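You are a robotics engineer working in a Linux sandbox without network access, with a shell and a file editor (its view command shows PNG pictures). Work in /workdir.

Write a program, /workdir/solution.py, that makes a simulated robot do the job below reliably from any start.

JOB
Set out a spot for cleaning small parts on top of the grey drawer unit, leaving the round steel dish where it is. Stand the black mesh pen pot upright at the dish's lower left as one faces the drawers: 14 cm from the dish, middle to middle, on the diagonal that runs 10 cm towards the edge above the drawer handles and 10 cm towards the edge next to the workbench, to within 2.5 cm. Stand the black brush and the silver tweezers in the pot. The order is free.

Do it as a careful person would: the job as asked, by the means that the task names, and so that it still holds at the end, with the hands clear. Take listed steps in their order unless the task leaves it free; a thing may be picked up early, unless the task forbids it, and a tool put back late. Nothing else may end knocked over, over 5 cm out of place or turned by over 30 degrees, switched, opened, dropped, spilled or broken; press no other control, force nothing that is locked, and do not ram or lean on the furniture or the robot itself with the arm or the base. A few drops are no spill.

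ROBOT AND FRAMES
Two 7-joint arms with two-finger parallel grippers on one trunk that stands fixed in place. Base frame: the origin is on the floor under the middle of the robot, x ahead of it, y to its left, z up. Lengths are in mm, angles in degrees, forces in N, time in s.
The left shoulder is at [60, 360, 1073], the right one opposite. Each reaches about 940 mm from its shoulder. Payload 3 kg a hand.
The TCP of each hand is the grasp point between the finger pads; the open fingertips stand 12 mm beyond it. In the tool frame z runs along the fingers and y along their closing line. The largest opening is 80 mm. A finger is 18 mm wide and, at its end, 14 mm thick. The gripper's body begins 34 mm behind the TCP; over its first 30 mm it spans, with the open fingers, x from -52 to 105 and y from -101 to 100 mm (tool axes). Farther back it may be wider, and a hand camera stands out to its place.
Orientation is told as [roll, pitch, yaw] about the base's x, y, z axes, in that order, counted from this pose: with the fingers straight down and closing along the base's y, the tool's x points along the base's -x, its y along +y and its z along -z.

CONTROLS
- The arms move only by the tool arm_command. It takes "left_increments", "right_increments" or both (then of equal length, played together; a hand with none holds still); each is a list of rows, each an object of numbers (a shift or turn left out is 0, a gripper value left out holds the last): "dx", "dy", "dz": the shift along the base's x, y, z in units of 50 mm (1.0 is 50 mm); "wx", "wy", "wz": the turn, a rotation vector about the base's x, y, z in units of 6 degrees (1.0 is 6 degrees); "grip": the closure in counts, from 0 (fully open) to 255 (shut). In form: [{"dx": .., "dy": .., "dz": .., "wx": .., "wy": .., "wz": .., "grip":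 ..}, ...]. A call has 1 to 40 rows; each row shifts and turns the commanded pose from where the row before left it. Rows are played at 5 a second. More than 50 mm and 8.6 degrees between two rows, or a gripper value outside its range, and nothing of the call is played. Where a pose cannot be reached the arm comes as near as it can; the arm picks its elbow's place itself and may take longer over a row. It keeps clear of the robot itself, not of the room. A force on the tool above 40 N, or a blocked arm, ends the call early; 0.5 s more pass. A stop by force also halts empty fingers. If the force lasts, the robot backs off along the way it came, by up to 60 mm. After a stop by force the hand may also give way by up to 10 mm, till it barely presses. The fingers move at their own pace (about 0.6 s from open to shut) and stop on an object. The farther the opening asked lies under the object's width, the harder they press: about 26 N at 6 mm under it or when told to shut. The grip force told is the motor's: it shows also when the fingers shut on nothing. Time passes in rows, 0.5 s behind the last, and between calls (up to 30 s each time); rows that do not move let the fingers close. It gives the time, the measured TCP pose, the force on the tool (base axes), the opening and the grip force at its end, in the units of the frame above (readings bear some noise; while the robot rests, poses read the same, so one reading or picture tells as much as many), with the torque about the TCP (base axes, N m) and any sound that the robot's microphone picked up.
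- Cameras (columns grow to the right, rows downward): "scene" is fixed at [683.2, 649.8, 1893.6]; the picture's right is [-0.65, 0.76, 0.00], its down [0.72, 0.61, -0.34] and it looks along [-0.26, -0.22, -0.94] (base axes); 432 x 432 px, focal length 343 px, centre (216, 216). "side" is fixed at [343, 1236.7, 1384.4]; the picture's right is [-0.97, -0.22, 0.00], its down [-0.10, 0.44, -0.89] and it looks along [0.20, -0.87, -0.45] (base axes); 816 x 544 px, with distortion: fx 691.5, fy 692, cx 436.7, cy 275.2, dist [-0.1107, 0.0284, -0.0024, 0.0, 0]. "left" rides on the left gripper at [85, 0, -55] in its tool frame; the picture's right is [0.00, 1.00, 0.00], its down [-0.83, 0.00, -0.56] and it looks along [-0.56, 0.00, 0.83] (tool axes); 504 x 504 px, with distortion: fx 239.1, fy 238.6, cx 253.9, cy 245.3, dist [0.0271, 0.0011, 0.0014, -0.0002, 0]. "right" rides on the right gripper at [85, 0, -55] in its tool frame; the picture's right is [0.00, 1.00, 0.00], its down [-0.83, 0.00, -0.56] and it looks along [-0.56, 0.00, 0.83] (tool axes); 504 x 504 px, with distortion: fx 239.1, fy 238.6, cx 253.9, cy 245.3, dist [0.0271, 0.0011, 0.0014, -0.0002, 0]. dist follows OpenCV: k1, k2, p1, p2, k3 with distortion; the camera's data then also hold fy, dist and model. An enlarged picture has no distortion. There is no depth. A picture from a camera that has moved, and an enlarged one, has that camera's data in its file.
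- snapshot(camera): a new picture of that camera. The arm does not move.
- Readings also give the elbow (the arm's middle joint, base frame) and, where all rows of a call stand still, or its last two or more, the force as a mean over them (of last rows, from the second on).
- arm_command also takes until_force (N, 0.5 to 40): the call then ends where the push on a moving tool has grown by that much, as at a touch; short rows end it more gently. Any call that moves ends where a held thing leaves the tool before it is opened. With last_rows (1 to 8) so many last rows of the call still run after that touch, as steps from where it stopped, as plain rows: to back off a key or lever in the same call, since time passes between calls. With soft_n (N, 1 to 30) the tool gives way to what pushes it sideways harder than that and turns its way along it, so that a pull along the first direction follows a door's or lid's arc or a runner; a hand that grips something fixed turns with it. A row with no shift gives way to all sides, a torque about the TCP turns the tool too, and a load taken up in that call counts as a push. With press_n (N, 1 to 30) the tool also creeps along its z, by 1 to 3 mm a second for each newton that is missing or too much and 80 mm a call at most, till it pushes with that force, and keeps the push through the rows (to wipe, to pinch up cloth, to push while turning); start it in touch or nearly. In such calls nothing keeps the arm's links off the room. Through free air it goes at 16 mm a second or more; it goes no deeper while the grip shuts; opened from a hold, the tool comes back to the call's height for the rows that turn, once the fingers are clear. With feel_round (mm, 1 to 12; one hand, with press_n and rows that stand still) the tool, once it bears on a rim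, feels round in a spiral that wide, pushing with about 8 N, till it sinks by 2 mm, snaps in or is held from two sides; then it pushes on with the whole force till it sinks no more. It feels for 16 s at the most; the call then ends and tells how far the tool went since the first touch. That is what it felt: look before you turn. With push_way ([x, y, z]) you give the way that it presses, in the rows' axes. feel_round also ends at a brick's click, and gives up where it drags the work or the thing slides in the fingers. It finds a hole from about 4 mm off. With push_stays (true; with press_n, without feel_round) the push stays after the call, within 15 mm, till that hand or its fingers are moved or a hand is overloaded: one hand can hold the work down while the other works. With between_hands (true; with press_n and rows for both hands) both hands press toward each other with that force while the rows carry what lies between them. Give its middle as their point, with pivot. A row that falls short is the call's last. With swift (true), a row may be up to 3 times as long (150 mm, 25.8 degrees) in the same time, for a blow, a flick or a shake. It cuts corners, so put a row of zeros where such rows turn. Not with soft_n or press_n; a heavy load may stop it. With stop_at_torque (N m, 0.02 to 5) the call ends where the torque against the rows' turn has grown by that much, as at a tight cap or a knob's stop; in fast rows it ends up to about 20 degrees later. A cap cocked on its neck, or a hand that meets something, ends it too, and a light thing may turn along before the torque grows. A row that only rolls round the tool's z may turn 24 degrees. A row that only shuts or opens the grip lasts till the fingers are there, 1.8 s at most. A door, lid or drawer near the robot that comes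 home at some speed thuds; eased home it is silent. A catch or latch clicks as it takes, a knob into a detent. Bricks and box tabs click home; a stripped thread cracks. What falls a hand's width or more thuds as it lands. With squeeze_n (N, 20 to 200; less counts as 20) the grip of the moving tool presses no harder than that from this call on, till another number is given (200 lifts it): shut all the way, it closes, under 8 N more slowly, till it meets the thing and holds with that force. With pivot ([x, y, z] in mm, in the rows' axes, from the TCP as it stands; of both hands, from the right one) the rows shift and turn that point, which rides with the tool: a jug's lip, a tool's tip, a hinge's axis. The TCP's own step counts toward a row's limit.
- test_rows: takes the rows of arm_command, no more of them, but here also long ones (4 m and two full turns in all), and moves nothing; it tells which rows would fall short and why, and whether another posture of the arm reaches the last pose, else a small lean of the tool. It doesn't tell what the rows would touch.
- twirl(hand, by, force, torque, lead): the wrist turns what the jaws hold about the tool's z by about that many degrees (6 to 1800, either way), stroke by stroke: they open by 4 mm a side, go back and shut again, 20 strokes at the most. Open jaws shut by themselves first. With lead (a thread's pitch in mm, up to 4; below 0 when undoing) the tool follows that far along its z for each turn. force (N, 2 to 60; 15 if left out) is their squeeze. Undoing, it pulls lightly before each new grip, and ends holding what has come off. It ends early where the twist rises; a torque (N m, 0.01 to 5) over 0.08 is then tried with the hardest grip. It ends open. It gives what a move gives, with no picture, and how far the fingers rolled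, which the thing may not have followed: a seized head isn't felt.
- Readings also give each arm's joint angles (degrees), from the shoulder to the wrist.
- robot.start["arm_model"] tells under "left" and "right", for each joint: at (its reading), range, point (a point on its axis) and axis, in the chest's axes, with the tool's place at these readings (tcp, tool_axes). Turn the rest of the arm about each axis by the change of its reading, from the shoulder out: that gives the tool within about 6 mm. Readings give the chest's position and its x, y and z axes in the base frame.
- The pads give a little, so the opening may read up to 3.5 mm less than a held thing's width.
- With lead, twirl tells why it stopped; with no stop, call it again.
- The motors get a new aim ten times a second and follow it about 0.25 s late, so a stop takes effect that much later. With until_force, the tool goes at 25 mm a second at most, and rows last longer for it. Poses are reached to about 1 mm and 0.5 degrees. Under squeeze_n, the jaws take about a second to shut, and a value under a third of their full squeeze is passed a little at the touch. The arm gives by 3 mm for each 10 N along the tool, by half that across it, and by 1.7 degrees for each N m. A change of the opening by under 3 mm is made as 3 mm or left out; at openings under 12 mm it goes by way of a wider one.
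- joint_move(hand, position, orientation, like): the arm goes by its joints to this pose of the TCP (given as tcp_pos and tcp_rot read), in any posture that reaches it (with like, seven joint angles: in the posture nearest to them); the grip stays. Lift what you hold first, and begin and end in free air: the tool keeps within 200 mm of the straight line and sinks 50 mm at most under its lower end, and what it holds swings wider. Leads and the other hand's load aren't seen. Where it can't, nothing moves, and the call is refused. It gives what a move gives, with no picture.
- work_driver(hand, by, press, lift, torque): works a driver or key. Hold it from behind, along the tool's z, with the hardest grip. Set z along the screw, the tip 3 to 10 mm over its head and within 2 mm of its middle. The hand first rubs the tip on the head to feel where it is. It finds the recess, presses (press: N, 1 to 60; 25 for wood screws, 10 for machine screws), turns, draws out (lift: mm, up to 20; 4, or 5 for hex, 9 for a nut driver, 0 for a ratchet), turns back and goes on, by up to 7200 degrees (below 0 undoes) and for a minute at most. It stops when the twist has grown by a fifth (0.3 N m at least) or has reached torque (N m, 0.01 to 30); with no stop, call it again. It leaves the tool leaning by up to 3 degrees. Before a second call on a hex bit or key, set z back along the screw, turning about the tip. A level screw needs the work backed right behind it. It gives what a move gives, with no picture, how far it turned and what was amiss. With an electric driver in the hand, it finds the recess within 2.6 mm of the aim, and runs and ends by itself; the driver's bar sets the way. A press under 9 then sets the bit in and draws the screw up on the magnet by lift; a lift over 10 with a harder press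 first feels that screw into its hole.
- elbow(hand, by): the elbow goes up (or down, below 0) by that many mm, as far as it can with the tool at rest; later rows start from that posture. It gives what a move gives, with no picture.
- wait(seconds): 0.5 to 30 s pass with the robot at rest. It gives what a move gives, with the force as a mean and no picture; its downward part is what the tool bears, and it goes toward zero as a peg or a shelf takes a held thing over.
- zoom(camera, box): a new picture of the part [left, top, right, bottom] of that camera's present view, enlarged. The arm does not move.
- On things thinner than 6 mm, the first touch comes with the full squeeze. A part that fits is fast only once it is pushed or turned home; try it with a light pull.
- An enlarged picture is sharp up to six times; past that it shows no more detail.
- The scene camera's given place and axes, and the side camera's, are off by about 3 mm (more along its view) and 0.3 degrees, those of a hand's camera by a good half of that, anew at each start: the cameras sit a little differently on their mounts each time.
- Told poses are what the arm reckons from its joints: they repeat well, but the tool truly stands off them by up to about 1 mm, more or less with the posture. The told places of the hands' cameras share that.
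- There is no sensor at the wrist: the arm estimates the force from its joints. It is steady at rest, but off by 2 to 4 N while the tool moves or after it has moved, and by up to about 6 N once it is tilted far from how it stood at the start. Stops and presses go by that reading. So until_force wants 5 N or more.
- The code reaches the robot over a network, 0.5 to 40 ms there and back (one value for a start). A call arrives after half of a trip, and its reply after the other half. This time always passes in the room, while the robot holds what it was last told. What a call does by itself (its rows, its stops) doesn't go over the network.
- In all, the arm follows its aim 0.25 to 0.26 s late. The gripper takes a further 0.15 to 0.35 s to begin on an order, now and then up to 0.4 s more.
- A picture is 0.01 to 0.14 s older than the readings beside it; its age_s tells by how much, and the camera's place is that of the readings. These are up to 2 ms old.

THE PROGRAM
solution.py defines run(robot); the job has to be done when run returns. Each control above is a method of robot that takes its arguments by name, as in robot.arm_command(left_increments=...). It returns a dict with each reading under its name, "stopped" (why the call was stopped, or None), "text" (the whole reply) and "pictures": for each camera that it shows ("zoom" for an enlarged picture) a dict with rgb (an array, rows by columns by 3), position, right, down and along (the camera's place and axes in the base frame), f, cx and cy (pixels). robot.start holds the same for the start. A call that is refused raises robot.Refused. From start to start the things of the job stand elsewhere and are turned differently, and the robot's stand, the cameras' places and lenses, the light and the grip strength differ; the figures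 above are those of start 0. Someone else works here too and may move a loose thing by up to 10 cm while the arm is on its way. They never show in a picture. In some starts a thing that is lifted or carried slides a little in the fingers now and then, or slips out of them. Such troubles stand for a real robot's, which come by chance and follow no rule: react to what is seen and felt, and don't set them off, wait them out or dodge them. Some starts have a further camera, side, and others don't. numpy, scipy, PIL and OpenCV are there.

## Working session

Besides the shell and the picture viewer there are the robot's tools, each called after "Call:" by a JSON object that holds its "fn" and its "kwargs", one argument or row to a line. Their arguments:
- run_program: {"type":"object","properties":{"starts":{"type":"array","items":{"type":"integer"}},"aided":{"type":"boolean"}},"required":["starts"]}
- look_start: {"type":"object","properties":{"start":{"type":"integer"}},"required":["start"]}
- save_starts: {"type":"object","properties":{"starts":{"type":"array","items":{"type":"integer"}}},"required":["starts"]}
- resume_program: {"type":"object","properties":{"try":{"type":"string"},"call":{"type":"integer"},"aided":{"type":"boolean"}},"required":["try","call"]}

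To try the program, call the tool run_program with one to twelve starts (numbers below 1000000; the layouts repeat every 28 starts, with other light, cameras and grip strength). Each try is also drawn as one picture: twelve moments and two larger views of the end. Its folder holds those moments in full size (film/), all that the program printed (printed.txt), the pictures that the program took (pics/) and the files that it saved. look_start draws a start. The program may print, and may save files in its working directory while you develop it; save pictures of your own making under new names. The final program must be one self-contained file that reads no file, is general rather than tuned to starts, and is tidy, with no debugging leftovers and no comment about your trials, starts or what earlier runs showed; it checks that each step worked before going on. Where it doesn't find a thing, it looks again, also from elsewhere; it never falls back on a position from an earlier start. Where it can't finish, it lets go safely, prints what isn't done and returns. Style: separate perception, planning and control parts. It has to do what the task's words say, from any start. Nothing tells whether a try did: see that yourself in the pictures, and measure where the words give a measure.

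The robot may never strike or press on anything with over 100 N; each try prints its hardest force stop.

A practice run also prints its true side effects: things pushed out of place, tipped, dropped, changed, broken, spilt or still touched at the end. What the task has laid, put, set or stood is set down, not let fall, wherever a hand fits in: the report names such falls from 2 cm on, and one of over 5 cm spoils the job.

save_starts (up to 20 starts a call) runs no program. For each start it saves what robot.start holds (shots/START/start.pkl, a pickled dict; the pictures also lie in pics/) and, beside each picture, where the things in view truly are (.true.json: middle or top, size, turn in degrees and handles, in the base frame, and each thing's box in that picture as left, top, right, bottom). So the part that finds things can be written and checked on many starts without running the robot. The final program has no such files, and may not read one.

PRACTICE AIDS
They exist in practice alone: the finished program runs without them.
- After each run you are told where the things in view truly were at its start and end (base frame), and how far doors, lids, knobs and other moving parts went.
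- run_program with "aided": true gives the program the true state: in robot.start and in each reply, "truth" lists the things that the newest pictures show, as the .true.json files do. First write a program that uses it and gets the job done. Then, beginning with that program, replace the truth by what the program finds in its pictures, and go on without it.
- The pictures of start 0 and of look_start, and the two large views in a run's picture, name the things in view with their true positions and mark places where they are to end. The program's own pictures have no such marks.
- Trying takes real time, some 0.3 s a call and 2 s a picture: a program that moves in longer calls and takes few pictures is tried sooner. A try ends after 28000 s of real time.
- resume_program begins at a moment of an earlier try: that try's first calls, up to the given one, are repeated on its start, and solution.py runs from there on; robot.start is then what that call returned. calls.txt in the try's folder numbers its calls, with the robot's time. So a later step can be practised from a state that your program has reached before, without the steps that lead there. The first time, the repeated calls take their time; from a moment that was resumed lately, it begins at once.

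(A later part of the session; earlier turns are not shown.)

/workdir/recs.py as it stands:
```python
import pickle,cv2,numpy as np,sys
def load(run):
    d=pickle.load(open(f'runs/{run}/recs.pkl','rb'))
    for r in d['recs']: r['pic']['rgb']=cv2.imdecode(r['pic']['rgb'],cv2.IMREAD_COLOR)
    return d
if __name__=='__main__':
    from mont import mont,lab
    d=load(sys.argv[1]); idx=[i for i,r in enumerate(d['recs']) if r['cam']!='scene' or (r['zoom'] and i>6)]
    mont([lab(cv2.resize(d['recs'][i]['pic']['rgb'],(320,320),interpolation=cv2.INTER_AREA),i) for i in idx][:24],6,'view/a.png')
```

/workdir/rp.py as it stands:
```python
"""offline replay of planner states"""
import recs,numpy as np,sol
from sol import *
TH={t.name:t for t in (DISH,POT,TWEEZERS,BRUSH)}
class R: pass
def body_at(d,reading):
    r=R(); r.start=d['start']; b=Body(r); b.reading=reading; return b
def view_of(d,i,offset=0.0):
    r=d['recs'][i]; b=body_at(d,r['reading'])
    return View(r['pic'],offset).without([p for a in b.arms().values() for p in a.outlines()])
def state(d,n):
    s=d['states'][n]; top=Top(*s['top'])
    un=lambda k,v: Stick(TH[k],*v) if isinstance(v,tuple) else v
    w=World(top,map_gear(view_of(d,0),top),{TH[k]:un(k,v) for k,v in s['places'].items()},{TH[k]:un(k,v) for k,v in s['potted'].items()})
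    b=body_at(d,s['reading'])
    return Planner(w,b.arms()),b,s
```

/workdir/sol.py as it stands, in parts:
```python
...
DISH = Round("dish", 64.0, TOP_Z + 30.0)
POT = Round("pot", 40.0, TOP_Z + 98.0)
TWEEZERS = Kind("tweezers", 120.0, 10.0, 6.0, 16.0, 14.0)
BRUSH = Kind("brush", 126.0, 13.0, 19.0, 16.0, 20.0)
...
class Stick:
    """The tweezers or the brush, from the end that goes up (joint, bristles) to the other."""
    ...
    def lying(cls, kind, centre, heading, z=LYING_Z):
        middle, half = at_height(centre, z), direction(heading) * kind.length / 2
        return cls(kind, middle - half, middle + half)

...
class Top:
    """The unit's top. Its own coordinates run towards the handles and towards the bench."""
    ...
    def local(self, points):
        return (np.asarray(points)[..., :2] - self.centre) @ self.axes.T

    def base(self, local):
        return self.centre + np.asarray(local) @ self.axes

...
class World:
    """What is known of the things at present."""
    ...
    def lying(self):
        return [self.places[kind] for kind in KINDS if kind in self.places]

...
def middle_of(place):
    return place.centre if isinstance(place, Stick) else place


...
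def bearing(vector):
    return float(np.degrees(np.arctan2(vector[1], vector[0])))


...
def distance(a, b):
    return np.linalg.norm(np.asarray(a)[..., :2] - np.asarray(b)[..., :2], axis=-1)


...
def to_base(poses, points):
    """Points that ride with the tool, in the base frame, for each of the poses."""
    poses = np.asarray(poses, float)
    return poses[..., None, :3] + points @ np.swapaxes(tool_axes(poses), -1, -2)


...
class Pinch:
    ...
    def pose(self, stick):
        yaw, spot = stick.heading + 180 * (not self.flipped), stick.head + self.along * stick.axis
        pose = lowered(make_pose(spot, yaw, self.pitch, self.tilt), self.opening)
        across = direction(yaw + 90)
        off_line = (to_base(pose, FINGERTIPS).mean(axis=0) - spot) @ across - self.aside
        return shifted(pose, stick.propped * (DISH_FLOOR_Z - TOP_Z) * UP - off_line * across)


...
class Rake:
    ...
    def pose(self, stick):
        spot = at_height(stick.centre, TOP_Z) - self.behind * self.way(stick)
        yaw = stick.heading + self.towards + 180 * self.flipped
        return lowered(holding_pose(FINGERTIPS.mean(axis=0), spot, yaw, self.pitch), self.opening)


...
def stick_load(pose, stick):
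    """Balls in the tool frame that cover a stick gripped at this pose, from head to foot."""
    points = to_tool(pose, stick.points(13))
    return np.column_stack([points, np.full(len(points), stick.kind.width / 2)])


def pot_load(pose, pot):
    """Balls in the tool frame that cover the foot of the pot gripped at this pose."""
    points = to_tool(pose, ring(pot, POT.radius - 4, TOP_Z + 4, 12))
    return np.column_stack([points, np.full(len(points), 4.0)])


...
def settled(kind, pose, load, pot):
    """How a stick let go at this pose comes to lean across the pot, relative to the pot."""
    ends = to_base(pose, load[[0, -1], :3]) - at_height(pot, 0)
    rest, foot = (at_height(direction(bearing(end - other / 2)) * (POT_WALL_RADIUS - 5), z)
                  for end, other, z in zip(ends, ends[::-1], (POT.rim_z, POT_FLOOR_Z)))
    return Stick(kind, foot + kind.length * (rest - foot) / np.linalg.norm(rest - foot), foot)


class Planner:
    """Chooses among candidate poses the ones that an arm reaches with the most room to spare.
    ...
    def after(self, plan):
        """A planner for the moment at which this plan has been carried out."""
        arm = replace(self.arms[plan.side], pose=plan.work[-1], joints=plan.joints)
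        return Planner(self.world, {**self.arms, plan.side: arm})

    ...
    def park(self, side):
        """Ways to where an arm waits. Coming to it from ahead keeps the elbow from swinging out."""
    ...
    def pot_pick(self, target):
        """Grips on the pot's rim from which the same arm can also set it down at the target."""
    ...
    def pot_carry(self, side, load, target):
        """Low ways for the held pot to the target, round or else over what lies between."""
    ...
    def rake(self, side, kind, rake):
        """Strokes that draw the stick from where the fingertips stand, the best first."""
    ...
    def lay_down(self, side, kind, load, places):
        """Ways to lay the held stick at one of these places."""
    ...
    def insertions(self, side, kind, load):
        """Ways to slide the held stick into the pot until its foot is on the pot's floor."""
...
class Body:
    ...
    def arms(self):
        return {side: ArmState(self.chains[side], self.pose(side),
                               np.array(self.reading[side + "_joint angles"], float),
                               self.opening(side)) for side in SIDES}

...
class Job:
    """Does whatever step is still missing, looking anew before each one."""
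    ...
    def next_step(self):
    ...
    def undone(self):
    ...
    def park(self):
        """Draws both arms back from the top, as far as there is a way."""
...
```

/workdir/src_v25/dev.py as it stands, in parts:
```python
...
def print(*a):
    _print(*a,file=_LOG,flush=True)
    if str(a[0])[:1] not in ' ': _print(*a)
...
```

```bash
cd /workdir && cp -r src src_v29 && cat > stands.py <<'E'
"""plan-level simulation of known arrangements on other stands"""
import sys,multiprocessing as mp,json,glob,pickle
from rp import *
d=recs.load('029_start168'); d2=recs.load('029_start115')
def truth(n):
    out={}
    for f in glob.glob(f'shots/{n}/pics/*.true.json'):
        T=json.load(open(f)); T=T if isinstance(T,list) else T.get('things',T)
        for x in T: out[x['name']]=x
    return out
STANDS=[((540,440),180),((540,390),180),((590,340),180),((540,240),180),((590,0),180),((658,106),225),((540,490),180),((760,-70),135)]
def sim(a):
    n,k=a; T=truth(n)
    try:
        t=T['top of the drawer unit']; top0=Top(np.array(t['top'][:2]),t['yaw']); top=Top(np.array(STANDS[k][0],float),STANDS[k][1])
        mv=lambda name: top.base(top0.local(np.array(T[name]['middle'][:2])))
        pl={DISH:mv('steel parts dish'),POT:mv('pen pot'),BRUSH:Stick.lying(BRUSH,mv('antistatic brush'),T['antistatic brush']['yaw']+180+top.heading-top0.heading),TWEEZERS:Stick.lying(TWEEZERS,mv('tweezers'),T['tweezers']['yaw']+top.heading-top0.heading)}
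    except KeyError as e: return a,'skip',0,str(e)
    n0=next(i for i,s in enumerate(d['states']) if len(s['places'])==4)
    P,b,s=state(d,n0); w=World(top,state(d2,5)[0].world.gear,pl)
    far=max(min(distance(middle_of(p),x.chain.shoulder) for x in b.arms().values()) for p in pl.values())
    if far>860: return a,'skip',0,'far'
    j=Job.__new__(Job); j.body=b; b.reaches=lambda *a:True; j.world=w; j.failures=0; j.placings=0; j.alignments=2; j.eyes=R(); j.eyes.aligned=True; j.shifts=Counter(); seq=[]
    def back(A,q):
        pk=A.after(q).park(q.side); return q.side[0]+('' if pk and pk[0].cost<10 else '!NOPARK')
    for _ in range(14):
        step=j.next_step()
        if step is None: break
        name=step.func.__name__; P=j.planner
        if name=='move_pot':
            pp=P.pot_pick(step.args[0])
            if not pp: seq.append('NOPOT'); break
            A=P.after(pp[0]); q=A.pot_carry(pp[0].side,pot_load(pp[0].work[-1],w.pot),step.args[0])[0]
            w.places[POT]=step.args[0]; seq.append('pot'+back(A,q)); continue
        kind,plan=step.args[:2]; A=P.after(plan); load=stick_load(plan.work[-1],w.places[kind]); tag=kind.name[0]
        if name=='stand_in_pot':
            q=A.insertions(plan.side,kind,load)[0]; w.potted[kind]=settled(kind,q.work[-1],load,w.pot); del w.places[kind]; q.work[-1,2]+=62; seq.append('IN'+tag+back(A,q))
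        elif name=='lay_handier':
            q=A.lay_down(plan.side,kind,load,step.args[2])[0]; e=to_base(q.work[-1],load[[0,-1],:3]); w.places[kind]=Stick.lying(kind,e.mean(0),bearing(e[1]-e[0])); j.shifts[kind]+=1; q.work[-1,2]+=60; seq.append(f'lay{tag}'+back(A,q))
        else:
            q=A.rake(plan.side,kind,plan.choice)[0]; seq.append(f'rake{tag}'); w.places[kind]=q.choice; j.shifts[kind]+=1
    return a,'OK' if not j.undone() and '!' not in ' '.join(seq) else 'FAIL',round(far),' '.join(seq)
if __name__=='__main__':
    jobs=[(n,k) for k in range(len(STANDS)) for n in range(20) if (n+k)%int(sys.argv[1])==0]
    with mp.Pool() as pool: RR=pool.map(sim,jobs,chunksize=1)
    for r in RR:
        if r[1]=='FAIL' or '-v' in sys.argv: print(STANDS[r[0][1]],*r)
    print(Counter((r[0][1],r[1]) for r in RR))
E
time python stands.py 2
```

```text
Counter({(0, 'skip'): 10, (1, 'skip'): 10, (2, 'skip'): 10, (3, 'skip'): 10, (4, 'skip'): 10, (5, 'skip'): 10, (6, 'skip'): 10, (7, 'skip'): 10})
real	0m1.129s
user	0m1.151s
sys	0m0.131s
```

```bash
cd /workdir && python stands.py 2 -v | head -3; python - <<'E'
import json,glob
for f in glob.glob('shots/5/pics/*.true.json'):
    T=json.load(open(f)); T=T if isinstance(T,list) else T.get('things',T)
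    for x in T:
        if any(k in x['name'] for k in('dish','brush','twee','pot')): print(f[-20:],x)
E
```

```text
((540, 440), 180) (0, 0) skip 0 'middle'
((540, 440), 180) (2, 0) skip 0 'middle'
((540, 440), 180) (4, 0) skip 0 'middle'
s/000_side.true.json {'name': 'pen pot', 'centre': [462.0, -34.0, 849.0], 'size': [80.0, 80.0, 98.0], 'yaw': -40.0, 'tilt': 0, 'foot_top_z': [800.0, 898.0], 'box': [445, 356, 515, 458]}
s/000_side.true.json {'name': 'antistatic brush', 'centre': [713.0, 135.0, 809.0], 'size': [126.0, 13.0, 19.0], 'yaw': 156.0, 'tilt': 0, 'foot_top_z': [800.0, 819.0], 'box': [219, 414, 254, 460]}
s/000_side.true.json {'name': 'tweezers', 'centre': [557.0, 84.0, 803.0], 'size': [120.0, 10.0, 6.0], 'yaw': 63.0, 'tilt': 0, 'foot_top_z': [800.0, 806.0], 'box': [304, 442, 403, 472]}
s/000_side.true.json {'name': 'steel parts dish', 'centre': [653.0, -181.0, 815.0], 'size': [130.0, 127.0, 30.0], 'yaw': 135.0, 'tilt': 0, 'foot_top_z': [800.0, 830.0], 'box': [382, 342, 468, 383]}
/000_scene.true.json {'name': 'pen pot', 'centre': [462.0, -34.0, 849.0], 'size': [80.0, 80.0, 98.0], 'yaw': -40.0, 'tilt': 0, 'foot_top_z': [800.0, 898.0], 'box': [221, 226, 258, 266]}
/000_scene.true.json {'name': 'antistatic brush', 'centre': [713.0, 135.0, 809.0], 'size': [126.0, 13.0, 19.0], 'yaw': 156.0, 'tilt': 0, 'foot_top_z': [800.0, 819.0], 'box': [157, 130, 181, 175]}
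/000_scene.true.json {'name': 'tweezers', 'centre': [557.0, 84.0, 803.0], 'size': [120.0, 10.0, 6.0], 'yaw': 63.0, 'tilt': 0, 'foot_top_z': [800.0, 806.0], 'box': [169, 200, 211, 223]}
/000_scene.true.json {'name': 'steel parts dish', 'centre': [653.0, -181.0, 815.0], 'size': [130.0, 127.0, 30.0], 'yaw': 135.0, 'tilt': 0, 'foot_top_z': [800.0, 830.0], 'box': [269, 145, 322, 196]}
/000_right.true.json {'name': 'pen pot', 'centre': [462.0, -34.0, 849.0], 'size': [80.0, 80.0, 98.0], 'yaw': -40.0, 'tilt': 0, 'foot_top_z': [800.0, 898.0], 'box': [410, -22, 522, 84]}
/000_right.true.json {'name': 'antistatic brush', 'centre': [713.0, 135.0, 809.0], 'size': [126.0, 13.0, 19.0], 'yaw': 156.0, 'tilt': 0, 'foot_top_z': [800.0, 819.0], 'box': [449, 198, 514, 258]}
/000_right.true.json {'name': 'tweezers', 'centre': [557.0, 84.0, 803.0], 'size': [120.0, 10.0, 6.0], 'yaw': 63.0, 'tilt': 0, 'foot_top_z': [800.0, 806.0], 'box': [474, 103, 516, 142]}
/000_right.true.json {'name': 'steel parts dish', 'centre': [653.0, -181.0, 815.0], 'size': [130.0, 127.0, 30.0], 'yaw': 135.0, 'tilt': 0, 'foot_top_z': [800.0, 830.0], 'box': [260, 160, 347, 241]}
s/000_left.true.json {'name': 'pen pot', 'centre': [462.0, -34.0, 849.0], 'size': [80.0, 80.0, 98.0], 'yaw': -40.0, 'tilt': 0, 'foot_top_z': [800.0, 898.0], 'box': [-15, -22, 25, 63]}
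s/000_left.true.json {'name': 'antistatic brush', 'centre': [713.0, 135.0, 809.0], 'size': [126.0, 13.0, 19.0], 'yaw': 156.0, 'tilt': 0, 'foot_top_z': [800.0, 819.0], 'box': [161, 180, 184, 240]}
s/000_left.true.json {'name': 'tweezers', 'centre': [557.0, 84.0, 803.0], 'size': [120.0, 10.0, 6.0], 'yaw': 63.0, 'tilt': 0, 'foot_top_z': [800.0, 806.0], 'box': [65, 88, 158, 138]}
s/000_left.true.json {'name': 'steel parts dish', 'centre': [653.0, -181.0, 815.0], 'size': [130.0, 127.0, 30.0], 'yaw': 135.0, 'tilt': 0, 'foot_top_z': [800.0, 830.0], 'box': [-7, 174, 4, 217]}
```

```bash
cd /workdir && sed -i "s/\['middle'\]/['centre']/" stands.py && time python stands.py 2
```

```text
((540, 440), 180) (0, 0) FAIL 642 potl laytl!NOPARK INtl INbl
((540, 440), 180) (2, 0) FAIL 645 potl laytl INtl INbl!NOPARK
((540, 440), 180) (4, 0) FAIL 549 potl INtl!NOPARK laybl INbl
((540, 440), 180) (6, 0) FAIL 707 potl laytl!NOPARK INtl!NOPARK laybl INbl
((540, 440), 180) (8, 0) FAIL 643 potl laytl!NOPARK INtl!NOPARK INbl
((540, 440), 180) (10, 0) FAIL 497 potl laytl INtl laybl INbl!NOPARK
((540, 440), 180) (16, 0) FAIL 639 NOPOT
((540, 390), 180) (1, 1) FAIL 546 NOPOT
((540, 390), 180) (3, 1) FAIL 458 NOPOT
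((540, 390), 180) (5, 1) FAIL 530 potl laytl!NOPARK laytl!NOPARK INtl!NOPARK laybl INbl!NOPARK
((540, 390), 180) (7, 1) FAIL 476 raket raket raket potl potl potl potl potl laybl!NOPARK INbl
((540, 390), 180) (13, 1) FAIL 532 potl raket raket raket raket raket raket potl potl potl potl laybl!NOPARK INbl!NOPARK
((540, 390), 180) (15, 1) FAIL 489 potl laytl!NOPARK INtl laybl INbl!NOPARK
((540, 390), 180) (17, 1) FAIL 657 NOPOT
((540, 390), 180) (19, 1) FAIL 637 potl laytl!NOPARK INtl laybl INbl
((590, 340), 180) (6, 2) FAIL 756 potl laytl!NOPARK INtl!NOPARK laybl INbl
((590, 340), 180) (8, 2) FAIL 695 potl laytl!NOPARK INtl!NOPARK INbl
((590, 340), 180) (10, 2) FAIL 560 potl INtl laybl INbl!NOPARK
((590, 340), 180) (18, 2) FAIL 636 potl laytl INtl!NOPARK INbl
((590, 0), 180) (4, 4) FAIL 673 potr INtl!NOPARK laybl!NOPARK INbl
((590, 0), 180) (16, 4) FAIL 732 potr INtl!NOPARK laybl INbl!NOPARK
((590, 0), 180) (18, 4) FAIL 657 potr INtl!NOPARK INbr
((658, 106), 225) (5, 5) FAIL 721 potr INtr laybl INbl!NOPARK
((540, 490), 180) (0, 6) FAIL 667 potl laytl!NOPARK INtl INbl
((540, 490), 180) (2, 6) FAIL 654 potl laytl INtl INbl!NOPARK
((540, 490), 180) (4, 6) FAIL 554 potl INtl!NOPARK laybl INbl
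((540, 490), 180) (6, 6) FAIL 713 potl laytl INtl!NOPARK laybl INbl
((540, 490), 180) (8, 6) FAIL 648 potl laytl!NOPARK INtl INbl
((540, 490), 180) (10, 6) FAIL 502 potl INtl!NOPARK laybl INbl
((540, 490), 180) (16, 6) FAIL 653 NOPOT
((540, 490), 180) (18, 6) FAIL 637 potl laytl!NOPARK INtl INbl
((760, -70), 135) (11, 7) FAIL 843 NOPOT
Counter({(3, 'OK'): 10, (5, 'OK'): 9, (1, 'FAIL'): 8, (6, 'FAIL'): 8, (0, 'FAIL'): 7, (7, 'OK'): 6, (4, 'OK'): 5, (2, 'OK'): 4, (2, 'FAIL'): 4, (4, 'FAIL'): 3, (7, 'skip'): 3, (0, 'skip'): 2, (1, 'OK'): 2, (2, 'skip'): 2, (4, 'skip'): 2, (6, 'skip'): 2, (0, 'OK'): 1, (5, 'FAIL'): 1, (7, 'FAIL'): 1})
real	8m24.760s
user	15m7.400s
sys	1m11.314s
```

```bash
cd /workdir && cat > t59.py <<'E'
import sys; sys.argv=['x','2']
import stands,sol,numpy as np
from sol import *
_p=Planner.park; _s=sol.shortfall
def park(self,side):
    r=_p(self,side)
    if not r or r[0].cost>10:
        print('PARK',side,self.arms[side].pose.round(),self.arms[side].joints.round(),[round(x.cost,1) for x in r[:3]])
        def sf(v,w,n):
            if np.ndim(v) and len(v)>8: print('  ',(w,n),np.round(v,0).astype(int)[:32:2].tolist())
            return _s(v,w,n)
        sol.shortfall=sf; _p(self,side); sol.shortfall=_s
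    return r
Planner.park=park
print(stands.sim((0,0))); print(stands.sim((4,0))); print(stands.sim((18,4)))
print(stands.state(stands.d,3)[1].chains['left'].limits)
E
python t59.py; grep -A1 "STEP survey" runs/029_start{112,140,168}/log.txt | grep plans | cut -c1-130
```

```text
PARK left [390. 590. 877. 150.   0.  30.] [-50.  10.  13. 152.  77.  26.  39.] [np.float64(20.3), np.float64(20.5), np.float64(20.6)]
   (20, 3) [17, -175, 17, -190, 17, -181, 17, -181, 17, -195, 17, -196, 17, -187, 17, -200]
   (70, 36) [146, 141, 128, 123, 142, 136, 146, 139, 120, 115, 128, 122, 141, 135, 120, 115]
   (60, 15) [197, 197, 197, 197, 197, 197, 197, 197, 197, 197, 197, 197, 197, 197, 197, 197]
   (100, 15) [467, 228, 470, 233, 474, 244, 437, 195, 468, 247, 433, 212, 437, 211, 430, 230]
((0, 0), 'FAIL', 642, 'potl laytl!NOPARK INtl INbl')
PARK left [511. 491. 977.  45.   0. -42.] [-107.  -39.   91.  158.  -40.  -20.   84.] [np.float64(20.4), np.float64(20.4), np.float64(20.6)]
   (20, 3) [10, -176, 15, -193, 12, -182, 10, -183, 16, -199, 15, -199, 12, -189, 16, -204]
   (70, 36) [147, 129, 128, 118, 142, 126, 147, 130, 120, 114, 128, 118, 142, 126, 120, 114]
   (60, 15) [210, 210, 210, 210, 210, 210, 210, 210, 210, 210, 210, 210, 210, 210, 210, 210]
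   (100, 15) [435, 228, 435, 236, 435, 246, 435, 196, 435, 256, 435, 225, 435, 215, 435, 242]
((4, 0), 'FAIL', 549, 'potl INtl!NOPARK laybl INbl')
PARK left [566. -10. 977. -45.   0. -37.] [ 16.  23.  15. 131. -29. -10.  12.] [np.float64(20.5), np.float64(20.7), np.float64(20.8)]
   (20, 3) [23, -72, 28, -95, 27, -82, 25, -65, 34, -101, 29, -89, 29, -75, 34, -95]
   (70, 36) [132, 118, 128, 105, 132, 114, 132, 116, 120, 101, 127, 104, 132, 112, 119, 99]
   (60, 15) [182, -41, 184, -1, 183, -24, 184, -27, 185, 18, 186, 14, 185, -12, 186, 30]
   (100, 15) [262, 265, 265, 265, 265, 265, 263, 265, 265, 265, 265, 265, 265, 265, 265, 265]
((18, 4), 'FAIL', 657, 'potr INtl!NOPARK INbr')
[[-164.  164.]
 [ -99.   99.]
 [-164.  164.]
 [   6.  174.]
 [-164.  164.]
 [ -33.  179.]
 [-209.  119.]]
runs/029_start112/log.txt- plans S2 24 [('l', 0.1), ('l', 0.3), ('l', 0.42), ('l', 0.58)] -> ([0], None) cpu 10.5
runs/029_start112/log.txt- plans S5 24 [('l', 0.19), ('l', 0.26), ('l', 0.52), ('l', 0.56)] -> ([0], None) cpu 14.1
runs/029_start112/log.txt- plans S9 24 [('l', 0.18), ('l', 0.29), ('l', 0.52), ('l', 0.59)] -> ([0], None) cpu 22.2
runs/029_start112/log.txt- plans S12 24 [('l', 0.4), ('l', 0.48), ('l', 0.69), ('l', 0.78)] -> ([0], None) cpu 27.9
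runs/029_start112/log.txt- plans S14 16 [('l', 0.4), ('l', 0.44), ('l', 0.71), ('l', 0.75)] -> ([0], None) cpu 46.7
runs/029_start112/log.txt- plans S17 24 [('l', 0.33), ('l', 0.48), ('l', 0.69), ('l', 0.78)] -> ([0], None) cpu 51.0
runs/029_start140/log.txt- plans S9 8 [('r', 21.6), ('r', 21.67), ('r', 22.23), ('r', 22.61)] -> ([0], None) cpu 4.3
runs/029_start140/log.txt- plans S11 24 [('l', 0.09), ('l', 0.11), ('l', 0.31), ('l', 0.45)] -> ([0], None) cpu 10.7
runs/029_start140/log.txt- plans S14 24 [('l', 0.2), ('l', 0.27), ('l', 0.53), ('l', 0.57)] -> ([0], None) cpu 14.7
runs/029_start140/log.txt- plans S18 16 [('l', 0.18), ('l', 0.29), ('l', 0.52), ('l', 0.6)] -> ([0], None) cpu 22.2
runs/029_start140/log.txt- plans S21 24 [('l', 0.16), ('l', 0.24), ('l', 0.51), ('l', 0.56)] -> ([0], None) cpu 27.8
runs/029_start140/log.txt- plans S25 16 [('l', 0.19), ('l', 0.25), ('l', 0.55), ('l', 0.56)] -> ([0], None) cpu 35.8
runs/029_start140/log.txt- plans S28 24 [('l', 0.36), ('l', 0.45), ('l', 0.69), ('l', 0.77)] -> ([0], None) cpu 40.9
runs/029_start140/log.txt- plans S31 24 [('l', 20.47), ('l', 20.5), ('l', 20.65), ('l', 20.66)] -> ([1], None) cpu 61.9
runs/029_start168/log.txt- plans S9 2 [('r', 3.16), ('r', 3.76)] -> ([0], None) cpu 4.1
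runs/029_start168/log.txt- plans S11 24 [('l', 0.09), ('l', 0.12), ('l', 0.32), ('l', 0.46)] -> ([0], None) cpu 10.5
runs/029_start168/log.txt- plans S14 24 [('l', 0.23), ('l', 0.35), ('l', 0.57), ('l', 0.65)] -> ([0], None) cpu 14.4
runs/029_start168/log.txt- plans S17 24 [('l', 0.32), ('l', 0.54), ('l', 0.68), ('l', 0.81)] -> ([0], None) cpu 20.4
runs/029_start168/log.txt- plans S21 16 [('l', 0.19), ('l', 0.25), ('l', 0.55), ('l', 0.56)] -> ([0], None) cpu 28.4
runs/029_start168/log.txt- plans S24 24 [('l', 0.37), ('l', 0.43), ('l', 0.68), ('l', 0.74)] -> ([0], None) cpu 34.1
runs/029_start168/log.txt- plans S27 24 [('l', 20.38), ('l', 20.49), ('l', 20.55), ('l', 20.71)] -> ([0], None) cpu 54.3
```

```bash
cd /workdir && ls && wc -l src/*.py && cat build.sh && cat src/0_head.py
```

```text
build.sh
cache.pkl
cache.py
cover.py
data.py
dbg9.py
dl.sh
e20.py
e21.py
e22.py
e23.py
e24.py
e25.py
e26.py
e27.py
e28.py
ed.py
ev.py
fake.py
lg.sh
log.txt
mm.py
mont.py
mouths.pkl
offs.py
old
pics
recs.py
rp.py
runs
sb.py
scores.py
scores2.py
sh.py
sh2.py
shots
sol.py
solution.py
src
src_v12
src_v14
src_v20
src_v25
src_v29
stands.py
start0
summ.py
t1.py
t10.py
t11.py
t12.py
t13.py
t2.py
t20.py
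t21.py
t22.py
t23.py
t3.py
t4.py
t47.py
t5.py
t50.py
t51.py
t52.py
t53.py
t54.py
t55.py
t56.py
t57.py
t58.py
t59.py
t6.py
t7.py
t8.py
t9.py
tang.py
topfit.py
unused.py
view
wallchk.py
   346 src/0_head.py
   480 src/1_see.py
   548 src/2_plan.py
   452 src/3_control.py
   246 src/3_control_dbg.py
    68 src/dev.py
    17 src/drop_test.py
    13 src/miscal.py
    12 src/res62.py
     6 src/resume.py
    42 src/truth_eyes.py
  2230 total
#!/bin/bash
cd /workdir
python - "$1" <<'PY'
import sys
parts=[open(f'src/{n}.py').read().rstrip('\n')+'\n' for n in ('0_head','1_see','2_plan','3_control')]
s='\n\n'.join(parts)
if sys.argv[1]=='dev': s+=open('src/dev.py').read()
open('solution.py','w').write(s)
open('sol.py','w').write('\n\n'.join(parts))
PY
"""Stand the pen pot beside the steel dish, then stand the tweezers and the brush in it.

Perception finds the unit's top and the things on it by matching their shapes in pictures.
Planning rates whole hand paths for reach and clearance. Control plays the chosen paths,
checks each step and repeats what did not work. Lengths are in mm, angles in degrees.
"""
from collections import Counter
from copy import copy
from dataclasses import dataclass, field, replace
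from functools import cache, partial
from itertools import product

import cv2
import numpy as np
from scipy import ndimage, optimize
from scipy.spatial.transform import Rotation

# ------------------------------------------------------------------------------------------
# The things and the job
# ------------------------------------------------------------------------------------------

TOP_Z = 800.0
TOP_HALF = np.array([300.0, 260.0])         # half depth and half width of the unit's top
BACK_GAP, SIDE_GAP = 12.0, 760.0            # at least this much lies between the top and the walls
BENCH_GEAR_Z = TOP_Z + 200.0                # equipment on the workbench reaches this high
DISH_FLOOR_RADIUS, POT_WALL_RADIUS = 54.0, 38.0
DISH_FLOOR_Z, POT_FLOOR_Z, POT_BAND_Z = TOP_Z + 15.0, TOP_Z + 7.0, TOP_Z + 12.0
LYING_Z, PROPPED_Z = TOP_Z + 3.0, TOP_Z + 25.0    # a stick's middle on the top, and on the dish
GOAL_OFFSET = np.array([100.0, 100.0])      # from the dish: towards the handles, towards the bench
GOAL_TOLERANCE = 25.0
UP = np.array([0.0, 0.0, 1.0])


@dataclass(frozen=True)
class Round:
    """A round thing that stands on the top."""
    name: str
    radius: float
    rim_z: float


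@dataclass(frozen=True)
class Kind:
    """A long thin thing that is to stand in the pot."""
    name: str
    length: float
    width: float
    height: float
    grip_at: float                          # from the end that goes up
    release: float                          # the opening that lets go of that end


DISH = Round("dish", 64.0, TOP_Z + 30.0)
POT = Round("pot", 40.0, TOP_Z + 98.0)
TWEEZERS = Kind("tweezers", 120.0, 10.0, 6.0, 16.0, 14.0)
BRUSH = Kind("brush", 126.0, 13.0, 19.0, 16.0, 20.0)
KINDS = (TWEEZERS, BRUSH)


@dataclass
class Stick:
    """The tweezers or the brush, from the end that goes up (joint, bristles) to the other."""
    kind: Kind
    head: np.ndarray
    foot: np.ndarray

    @classmethod
    def lying(cls, kind, centre, heading, z=LYING_Z):
        middle, half = at_height(centre, z), direction(heading) * kind.length / 2
        return cls(kind, middle - half, middle + half)

    @property
    def centre(self):
        return (self.head + self.foot)[:2] / 2

    @property
    def axis(self):
        return (self.foot - self.head) / np.linalg.norm(self.foot - self.head)

    @property
    def heading(self):
        return bearing(self.axis)

    @property
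    def propped(self):
        """Whether it lies in or across the dish, at a slant that is not known."""
        return self.head[2] > (LYING_Z + PROPPED_Z) / 2

    def points(self, count=9, beyond=0.0):
        return np.linspace(self.head - beyond * self.axis, self.foot + beyond * self.axis, count)

    def offset_from(self, point):
        """The level way from a point to the nearest part of the stick."""
        points = self.points(61)
        return at_height(points[distance(points, point).argmin()] - at_height(point, 0), 0)

    def pointing_like(self, other):
        return self if self.axis @ other.axis >= 0 else Stick(self.kind, self.foot, self.head)

    def __add__(self, shift):
        return Stick(self.kind, self.head + at_height(shift, 0), self.foot + at_height(shift, 0))


@dataclass
class Top:
    """The unit's top. Its own coordinates run towards the handles and towards the bench."""
    centre: np.ndarray
    heading: float

    @property
    def axes(self):
        return direction(np.array([self.heading, self.heading - 90]))[:, :2]

    def local(self, points):
        return (np.asarray(points)[..., :2] - self.centre) @ self.axes.T

    def base(self, local):
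        return self.centre + np.asarray(local) @ self.axes

    def inset(self, points):
        """How far the points lie inside the top's edge."""
        return (TOP_HALF - np.abs(self.local(points))).min(axis=-1)


@dataclass
class World:
    """What is known of the things at present."""
    top: Top
    gear: object                                # distance from the equipment on the bench
    places: dict = field(default_factory=dict)  # Round -> its middle, Kind -> Stick on the top
    potted: dict = field(default_factory=dict)  # Kind -> Stick, relative to the pot's axis
    margin: float = 0.0                         # further room to be left to walls and gear

    @property
    def dish(self):
        return self.places.get(DISH)

    @property
    def pot(self):
        return self.places.get(POT)

    @property
    def goal(self):
        return self.dish + GOAL_OFFSET @ self.top.axes

    @property
    def lying(self):
        return [self.places[kind] for kind in KINDS if kind in self.places]

    @property
    def standing(self):
        return [stick + self.pot for stick in self.potted.values()]

    def outlines(self, but):
        """Sets of points whose hulls cover the things in a picture, one thing left out."""
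        parts = []
        for thing, place in self.places.items():
            if thing is but:
                continue
            if thing in KINDS:
                ends = product((place.head, place.foot), (TOP_Z, TOP_Z + thing.height))
                parts.append(np.vstack([ring(end, 12.0, z) for end, z in ends]))
            else:
                heights = (TOP_Z, thing.rim_z)
                parts.append(np.vstack([ring(place, thing.radius + 3, z) for z in heights]))
        return parts


def middle_of(place):
    return place.centre if isinstance(place, Stick) else place


def direction(heading):
    angle = np.radians(heading)
    return np.stack([np.cos(angle), np.sin(angle), np.zeros_like(angle)], axis=-1)


def bearing(vector):
    return float(np.degrees(np.arctan2(vector[1], vector[0])))


def wrap(angle):
    return (angle + 180.0) % 360.0 - 180.0


def at_height(points, z):
    flat = np.asarray(points, float)[..., :2]
    return np.concatenate([flat, np.full(flat.shape[:-1] + (1,), float(z))], axis=-1)


def ring(centre, radius, z, count=36):
    return at_height(centre, z) + radius * direction(np.arange(count) * 360 / count)


def distance(a, b):
    return np.linalg.norm(np.asarray(a)[..., :2] - np.asarray(b)[..., :2], axis=-1)


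def segment_distance(points, start, end):
    span = end - start
    share = np.clip((points - start) @ span / max(span @ span, 1e-9), 0, 1)
    return np.linalg.norm(points - start - share[..., None] * span, axis=-1)


# ------------------------------------------------------------------------------------------
# The robot's geometry. A pose is [x, y, z, yaw, tilt, pitch]: pitch is about the closing
# line (above 0 lifts the hand camera), tilt is about the level line across it.
# ------------------------------------------------------------------------------------------

SIDES = ("left", "right")
FINGERS_DOWN = np.diag([-1.0, 1.0, -1.0])
FULL_OPENING = 80.0
FINGERTIPS = np.array([[-9.0, 0.0, 12.0], [9.0, 0.0, 12.0]])      # the corners of their ends
HAND_CAMERA = np.array([85.0, 0.0, -55.0])

# Balls [x, y, z, radius] in the tool frame that cover the hand, its camera and the wrist.
HAND_BALLS = np.array(
    [[x, y, -40, 6] for x in (-15, 15) for y in np.linspace(-95, 95, 9)]
    + [[0, y, -72, 30] for y in (-72, -36, 0, 36, 72)]
    + [[-47, y, z, 5] for y in (-11, 11) for z in (-48, -74)]
    + [[55, 0, -80, 9], [94, 0, -62, 22], [0, -72, -115, 32], [0, 72, -120, 36]]
    + [[0, 0, z, 52] for z in (-140, -200, -260)], float)


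def finger_balls(opening):
    return np.array([[x, side * (opening / 2 + out), z, 4]
                     for side in (-1, 1) for x in (-5, 5)
                     for out, z in ((4, 8), (10, 8), (10, -8), (22, -28))], float)


def tool_axes(poses):
    poses = np.asarray(poses, float)
    turn = Rotation.from_euler("ZXY", poses[..., 3:].reshape(-1, 3), degrees=True)
    return (turn.as_matrix() @ FINGERS_DOWN).reshape(poses.shape[:-1] + (3, 3))


def to_base(poses, points):
    """Points that ride with the tool, in the base frame, for each of the poses."""
    poses = np.asarray(poses, float)
    return poses[..., None, :3] + points @ np.swapaxes(tool_axes(poses), -1, -2)


def to_tool(pose, points):
    return (points - pose[:3]) @ tool_axes(pose)


def make_pose(position, yaw, pitch=0.0, tilt=0.0):
    return np.array([*position, yaw, tilt, pitch], float)


def shifted(poses, by):
    moved = np.array(poses, float)
    moved[..., :3] += by
    return moved


class Chain:
    """Kinematics of one arm, for many postures at once."""

    def __init__(self, model, chest, chest_axes):
        axes = np.array(chest_axes, float)
        self.rest = np.array(model["at"], float)
        self.limits = np.array(model["range"], float)
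        self.points = np.array(model["point"]) @ axes + chest
        self.axes = np.array(model["axis"]) @ axes
        self.axes /= np.linalg.norm(self.axes, axis=1, keepdims=True)
        self.tcp = np.array(model["tcp"]) @ axes + chest
        self.tool = (np.array(model["tool_axes"]) @ axes).T
        self.skews = np.array([np.cross(np.eye(3), axis) for axis in self.axes])
        self.shoulder = self.points[0]
        self.mirror = np.sign(self.axes[0, 2])      # the arms are mirror images of each other

    def forward(self, joints):
        """The TCP, the tool's axes, and each joint's point and axis."""
        angles = np.radians(joints - self.rest)[..., None, None]
        turns = np.eye(3) + np.sin(angles) * self.skews \
            + (1 - np.cos(angles)) * (self.skews @ self.skews)
        links = np.diff(np.vstack([self.points, self.tcp]), axis=0)
        frame, point = np.eye(3), np.tile(self.shoulder, (len(joints), 1))
        points, axes = [], []
        for i in range(7):
            frame = frame @ turns[:, i]
            points.append(point)
            axes.append(frame @ self.axes[i])
            point = point + frame @ links[i]
        return point, frame @ self.tool, np.stack(points, 1), np.stack(axes, 1)

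    def follow(self, joints, position, axes, rounds=3):
        """The least change of the joints that gives these tool poses, and what is missed."""
        lever = 200.0
        for _ in range(rounds):
            tcp, tool, points, spin = self.forward(joints)
            twist = np.cross(tool, axes, axis=1).sum(axis=2) / 2
            error = np.hstack([position - tcp, lever * twist])
            jacobian = np.concatenate([np.cross(spin, tcp[:, None] - points), lever * spin], 2)
            normal = np.swapaxes(jacobian, 1, 2) @ jacobian + 25.0 * np.eye(6)
            step = jacobian @ np.linalg.solve(normal, error[..., None])
            joints = joints + np.clip(np.degrees(step[..., 0]), -20, 20)
        return joints, np.linalg.norm(error, axis=1), self.link_centres(points, spin)

    def link_centres(self, points, axes):
        """Centres of the balls (LINK_RADII) that cover the arm from the wrist to the shoulder."""
        shoulder, elbow, wrist = points[:, 0], points[:, 3], points[:, 4]
        back = axes[:, 4] * np.sign(((elbow - wrist) * axes[:, 4]).sum(axis=1, keepdims=True))
        forearm = [wrist + along * back + self.mirror * aside * axes[:, 5] for along, aside in
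                   ((0, 0), (0, 84), (70, 86), (140, 72), (210, 35), (290, 0), (370, 0))]
        upper = [elbow + 55 * axes[:, 3], elbow - 55 * axes[:, 3], (2 * elbow + shoulder) / 3,
                 (elbow + 2 * shoulder) / 3, shoulder, shoulder - 150 * UP, shoulder - 280 * UP]
        return np.stack(forearm + upper, axis=1)


LINK_RADII = np.array([58, 55, 48, 48, 58, 62, 65, 68, 68, 80, 80, 110, 80, 100], float)
MOVING_LINKS = 9            # the balls of the forearm and the elbow come first


@dataclass
class ArmState:
    chain: Chain
    pose: np.ndarray
    joints: np.ndarray
    opening: float

    def balls(self):
        """Balls [x, y, z, radius] in the base frame that roughly cover the whole arm."""
        links = self.chain.link_centres(*self.chain.forward(self.joints[None])[2:])[0]
        fingers = [[0, side * (self.opening / 2 + 10), -12, 28] for side in (-1, 1)]
        hand = np.vstack([HAND_BALLS[HAND_BALLS[:, 3] > 20], fingers])
        return np.vstack([np.column_stack([links, LINK_RADII]),
                          np.column_stack([to_base(self.pose, hand[:, :3]), hand[:, 3]])])

    def outlines(self):
        """Sets of points in the base frame whose hulls cover the arm in a picture."""
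        links = self.chain.link_centres(*self.chain.forward(self.joints[None])[2:])[0]
        spokes = np.array([p for p in product((-1, 0, 1), repeat=3) if any(p)], float)
        spokes /= np.linalg.norm(spokes, axis=1, keepdims=True)
        balls = links[:, None] + (LINK_RADII + 8)[:, None, None] * spokes
        half = self.opening / 2
        boxes = [((-32, 32), (-105, 105), (-130, -36)), ((-58, 58), (-58, 58), (-270, -100))]
        for side in (-1, 1):
            boxes += [((-10, 10), (side * half, side * (half + 15)), (-12, 13)),
                      ((-11, 11), (side * (half + 6), side * (half + 34)), (-40, -10))]
        lattices = [product(*(np.linspace(*span, 5) for span in box)) for box in boxes]
        parts = [to_base(self.pose, np.array(list(lattice))) for lattice in lattices]
        return parts + [np.vstack(pair) for pair in zip(balls, balls[1:])]
```

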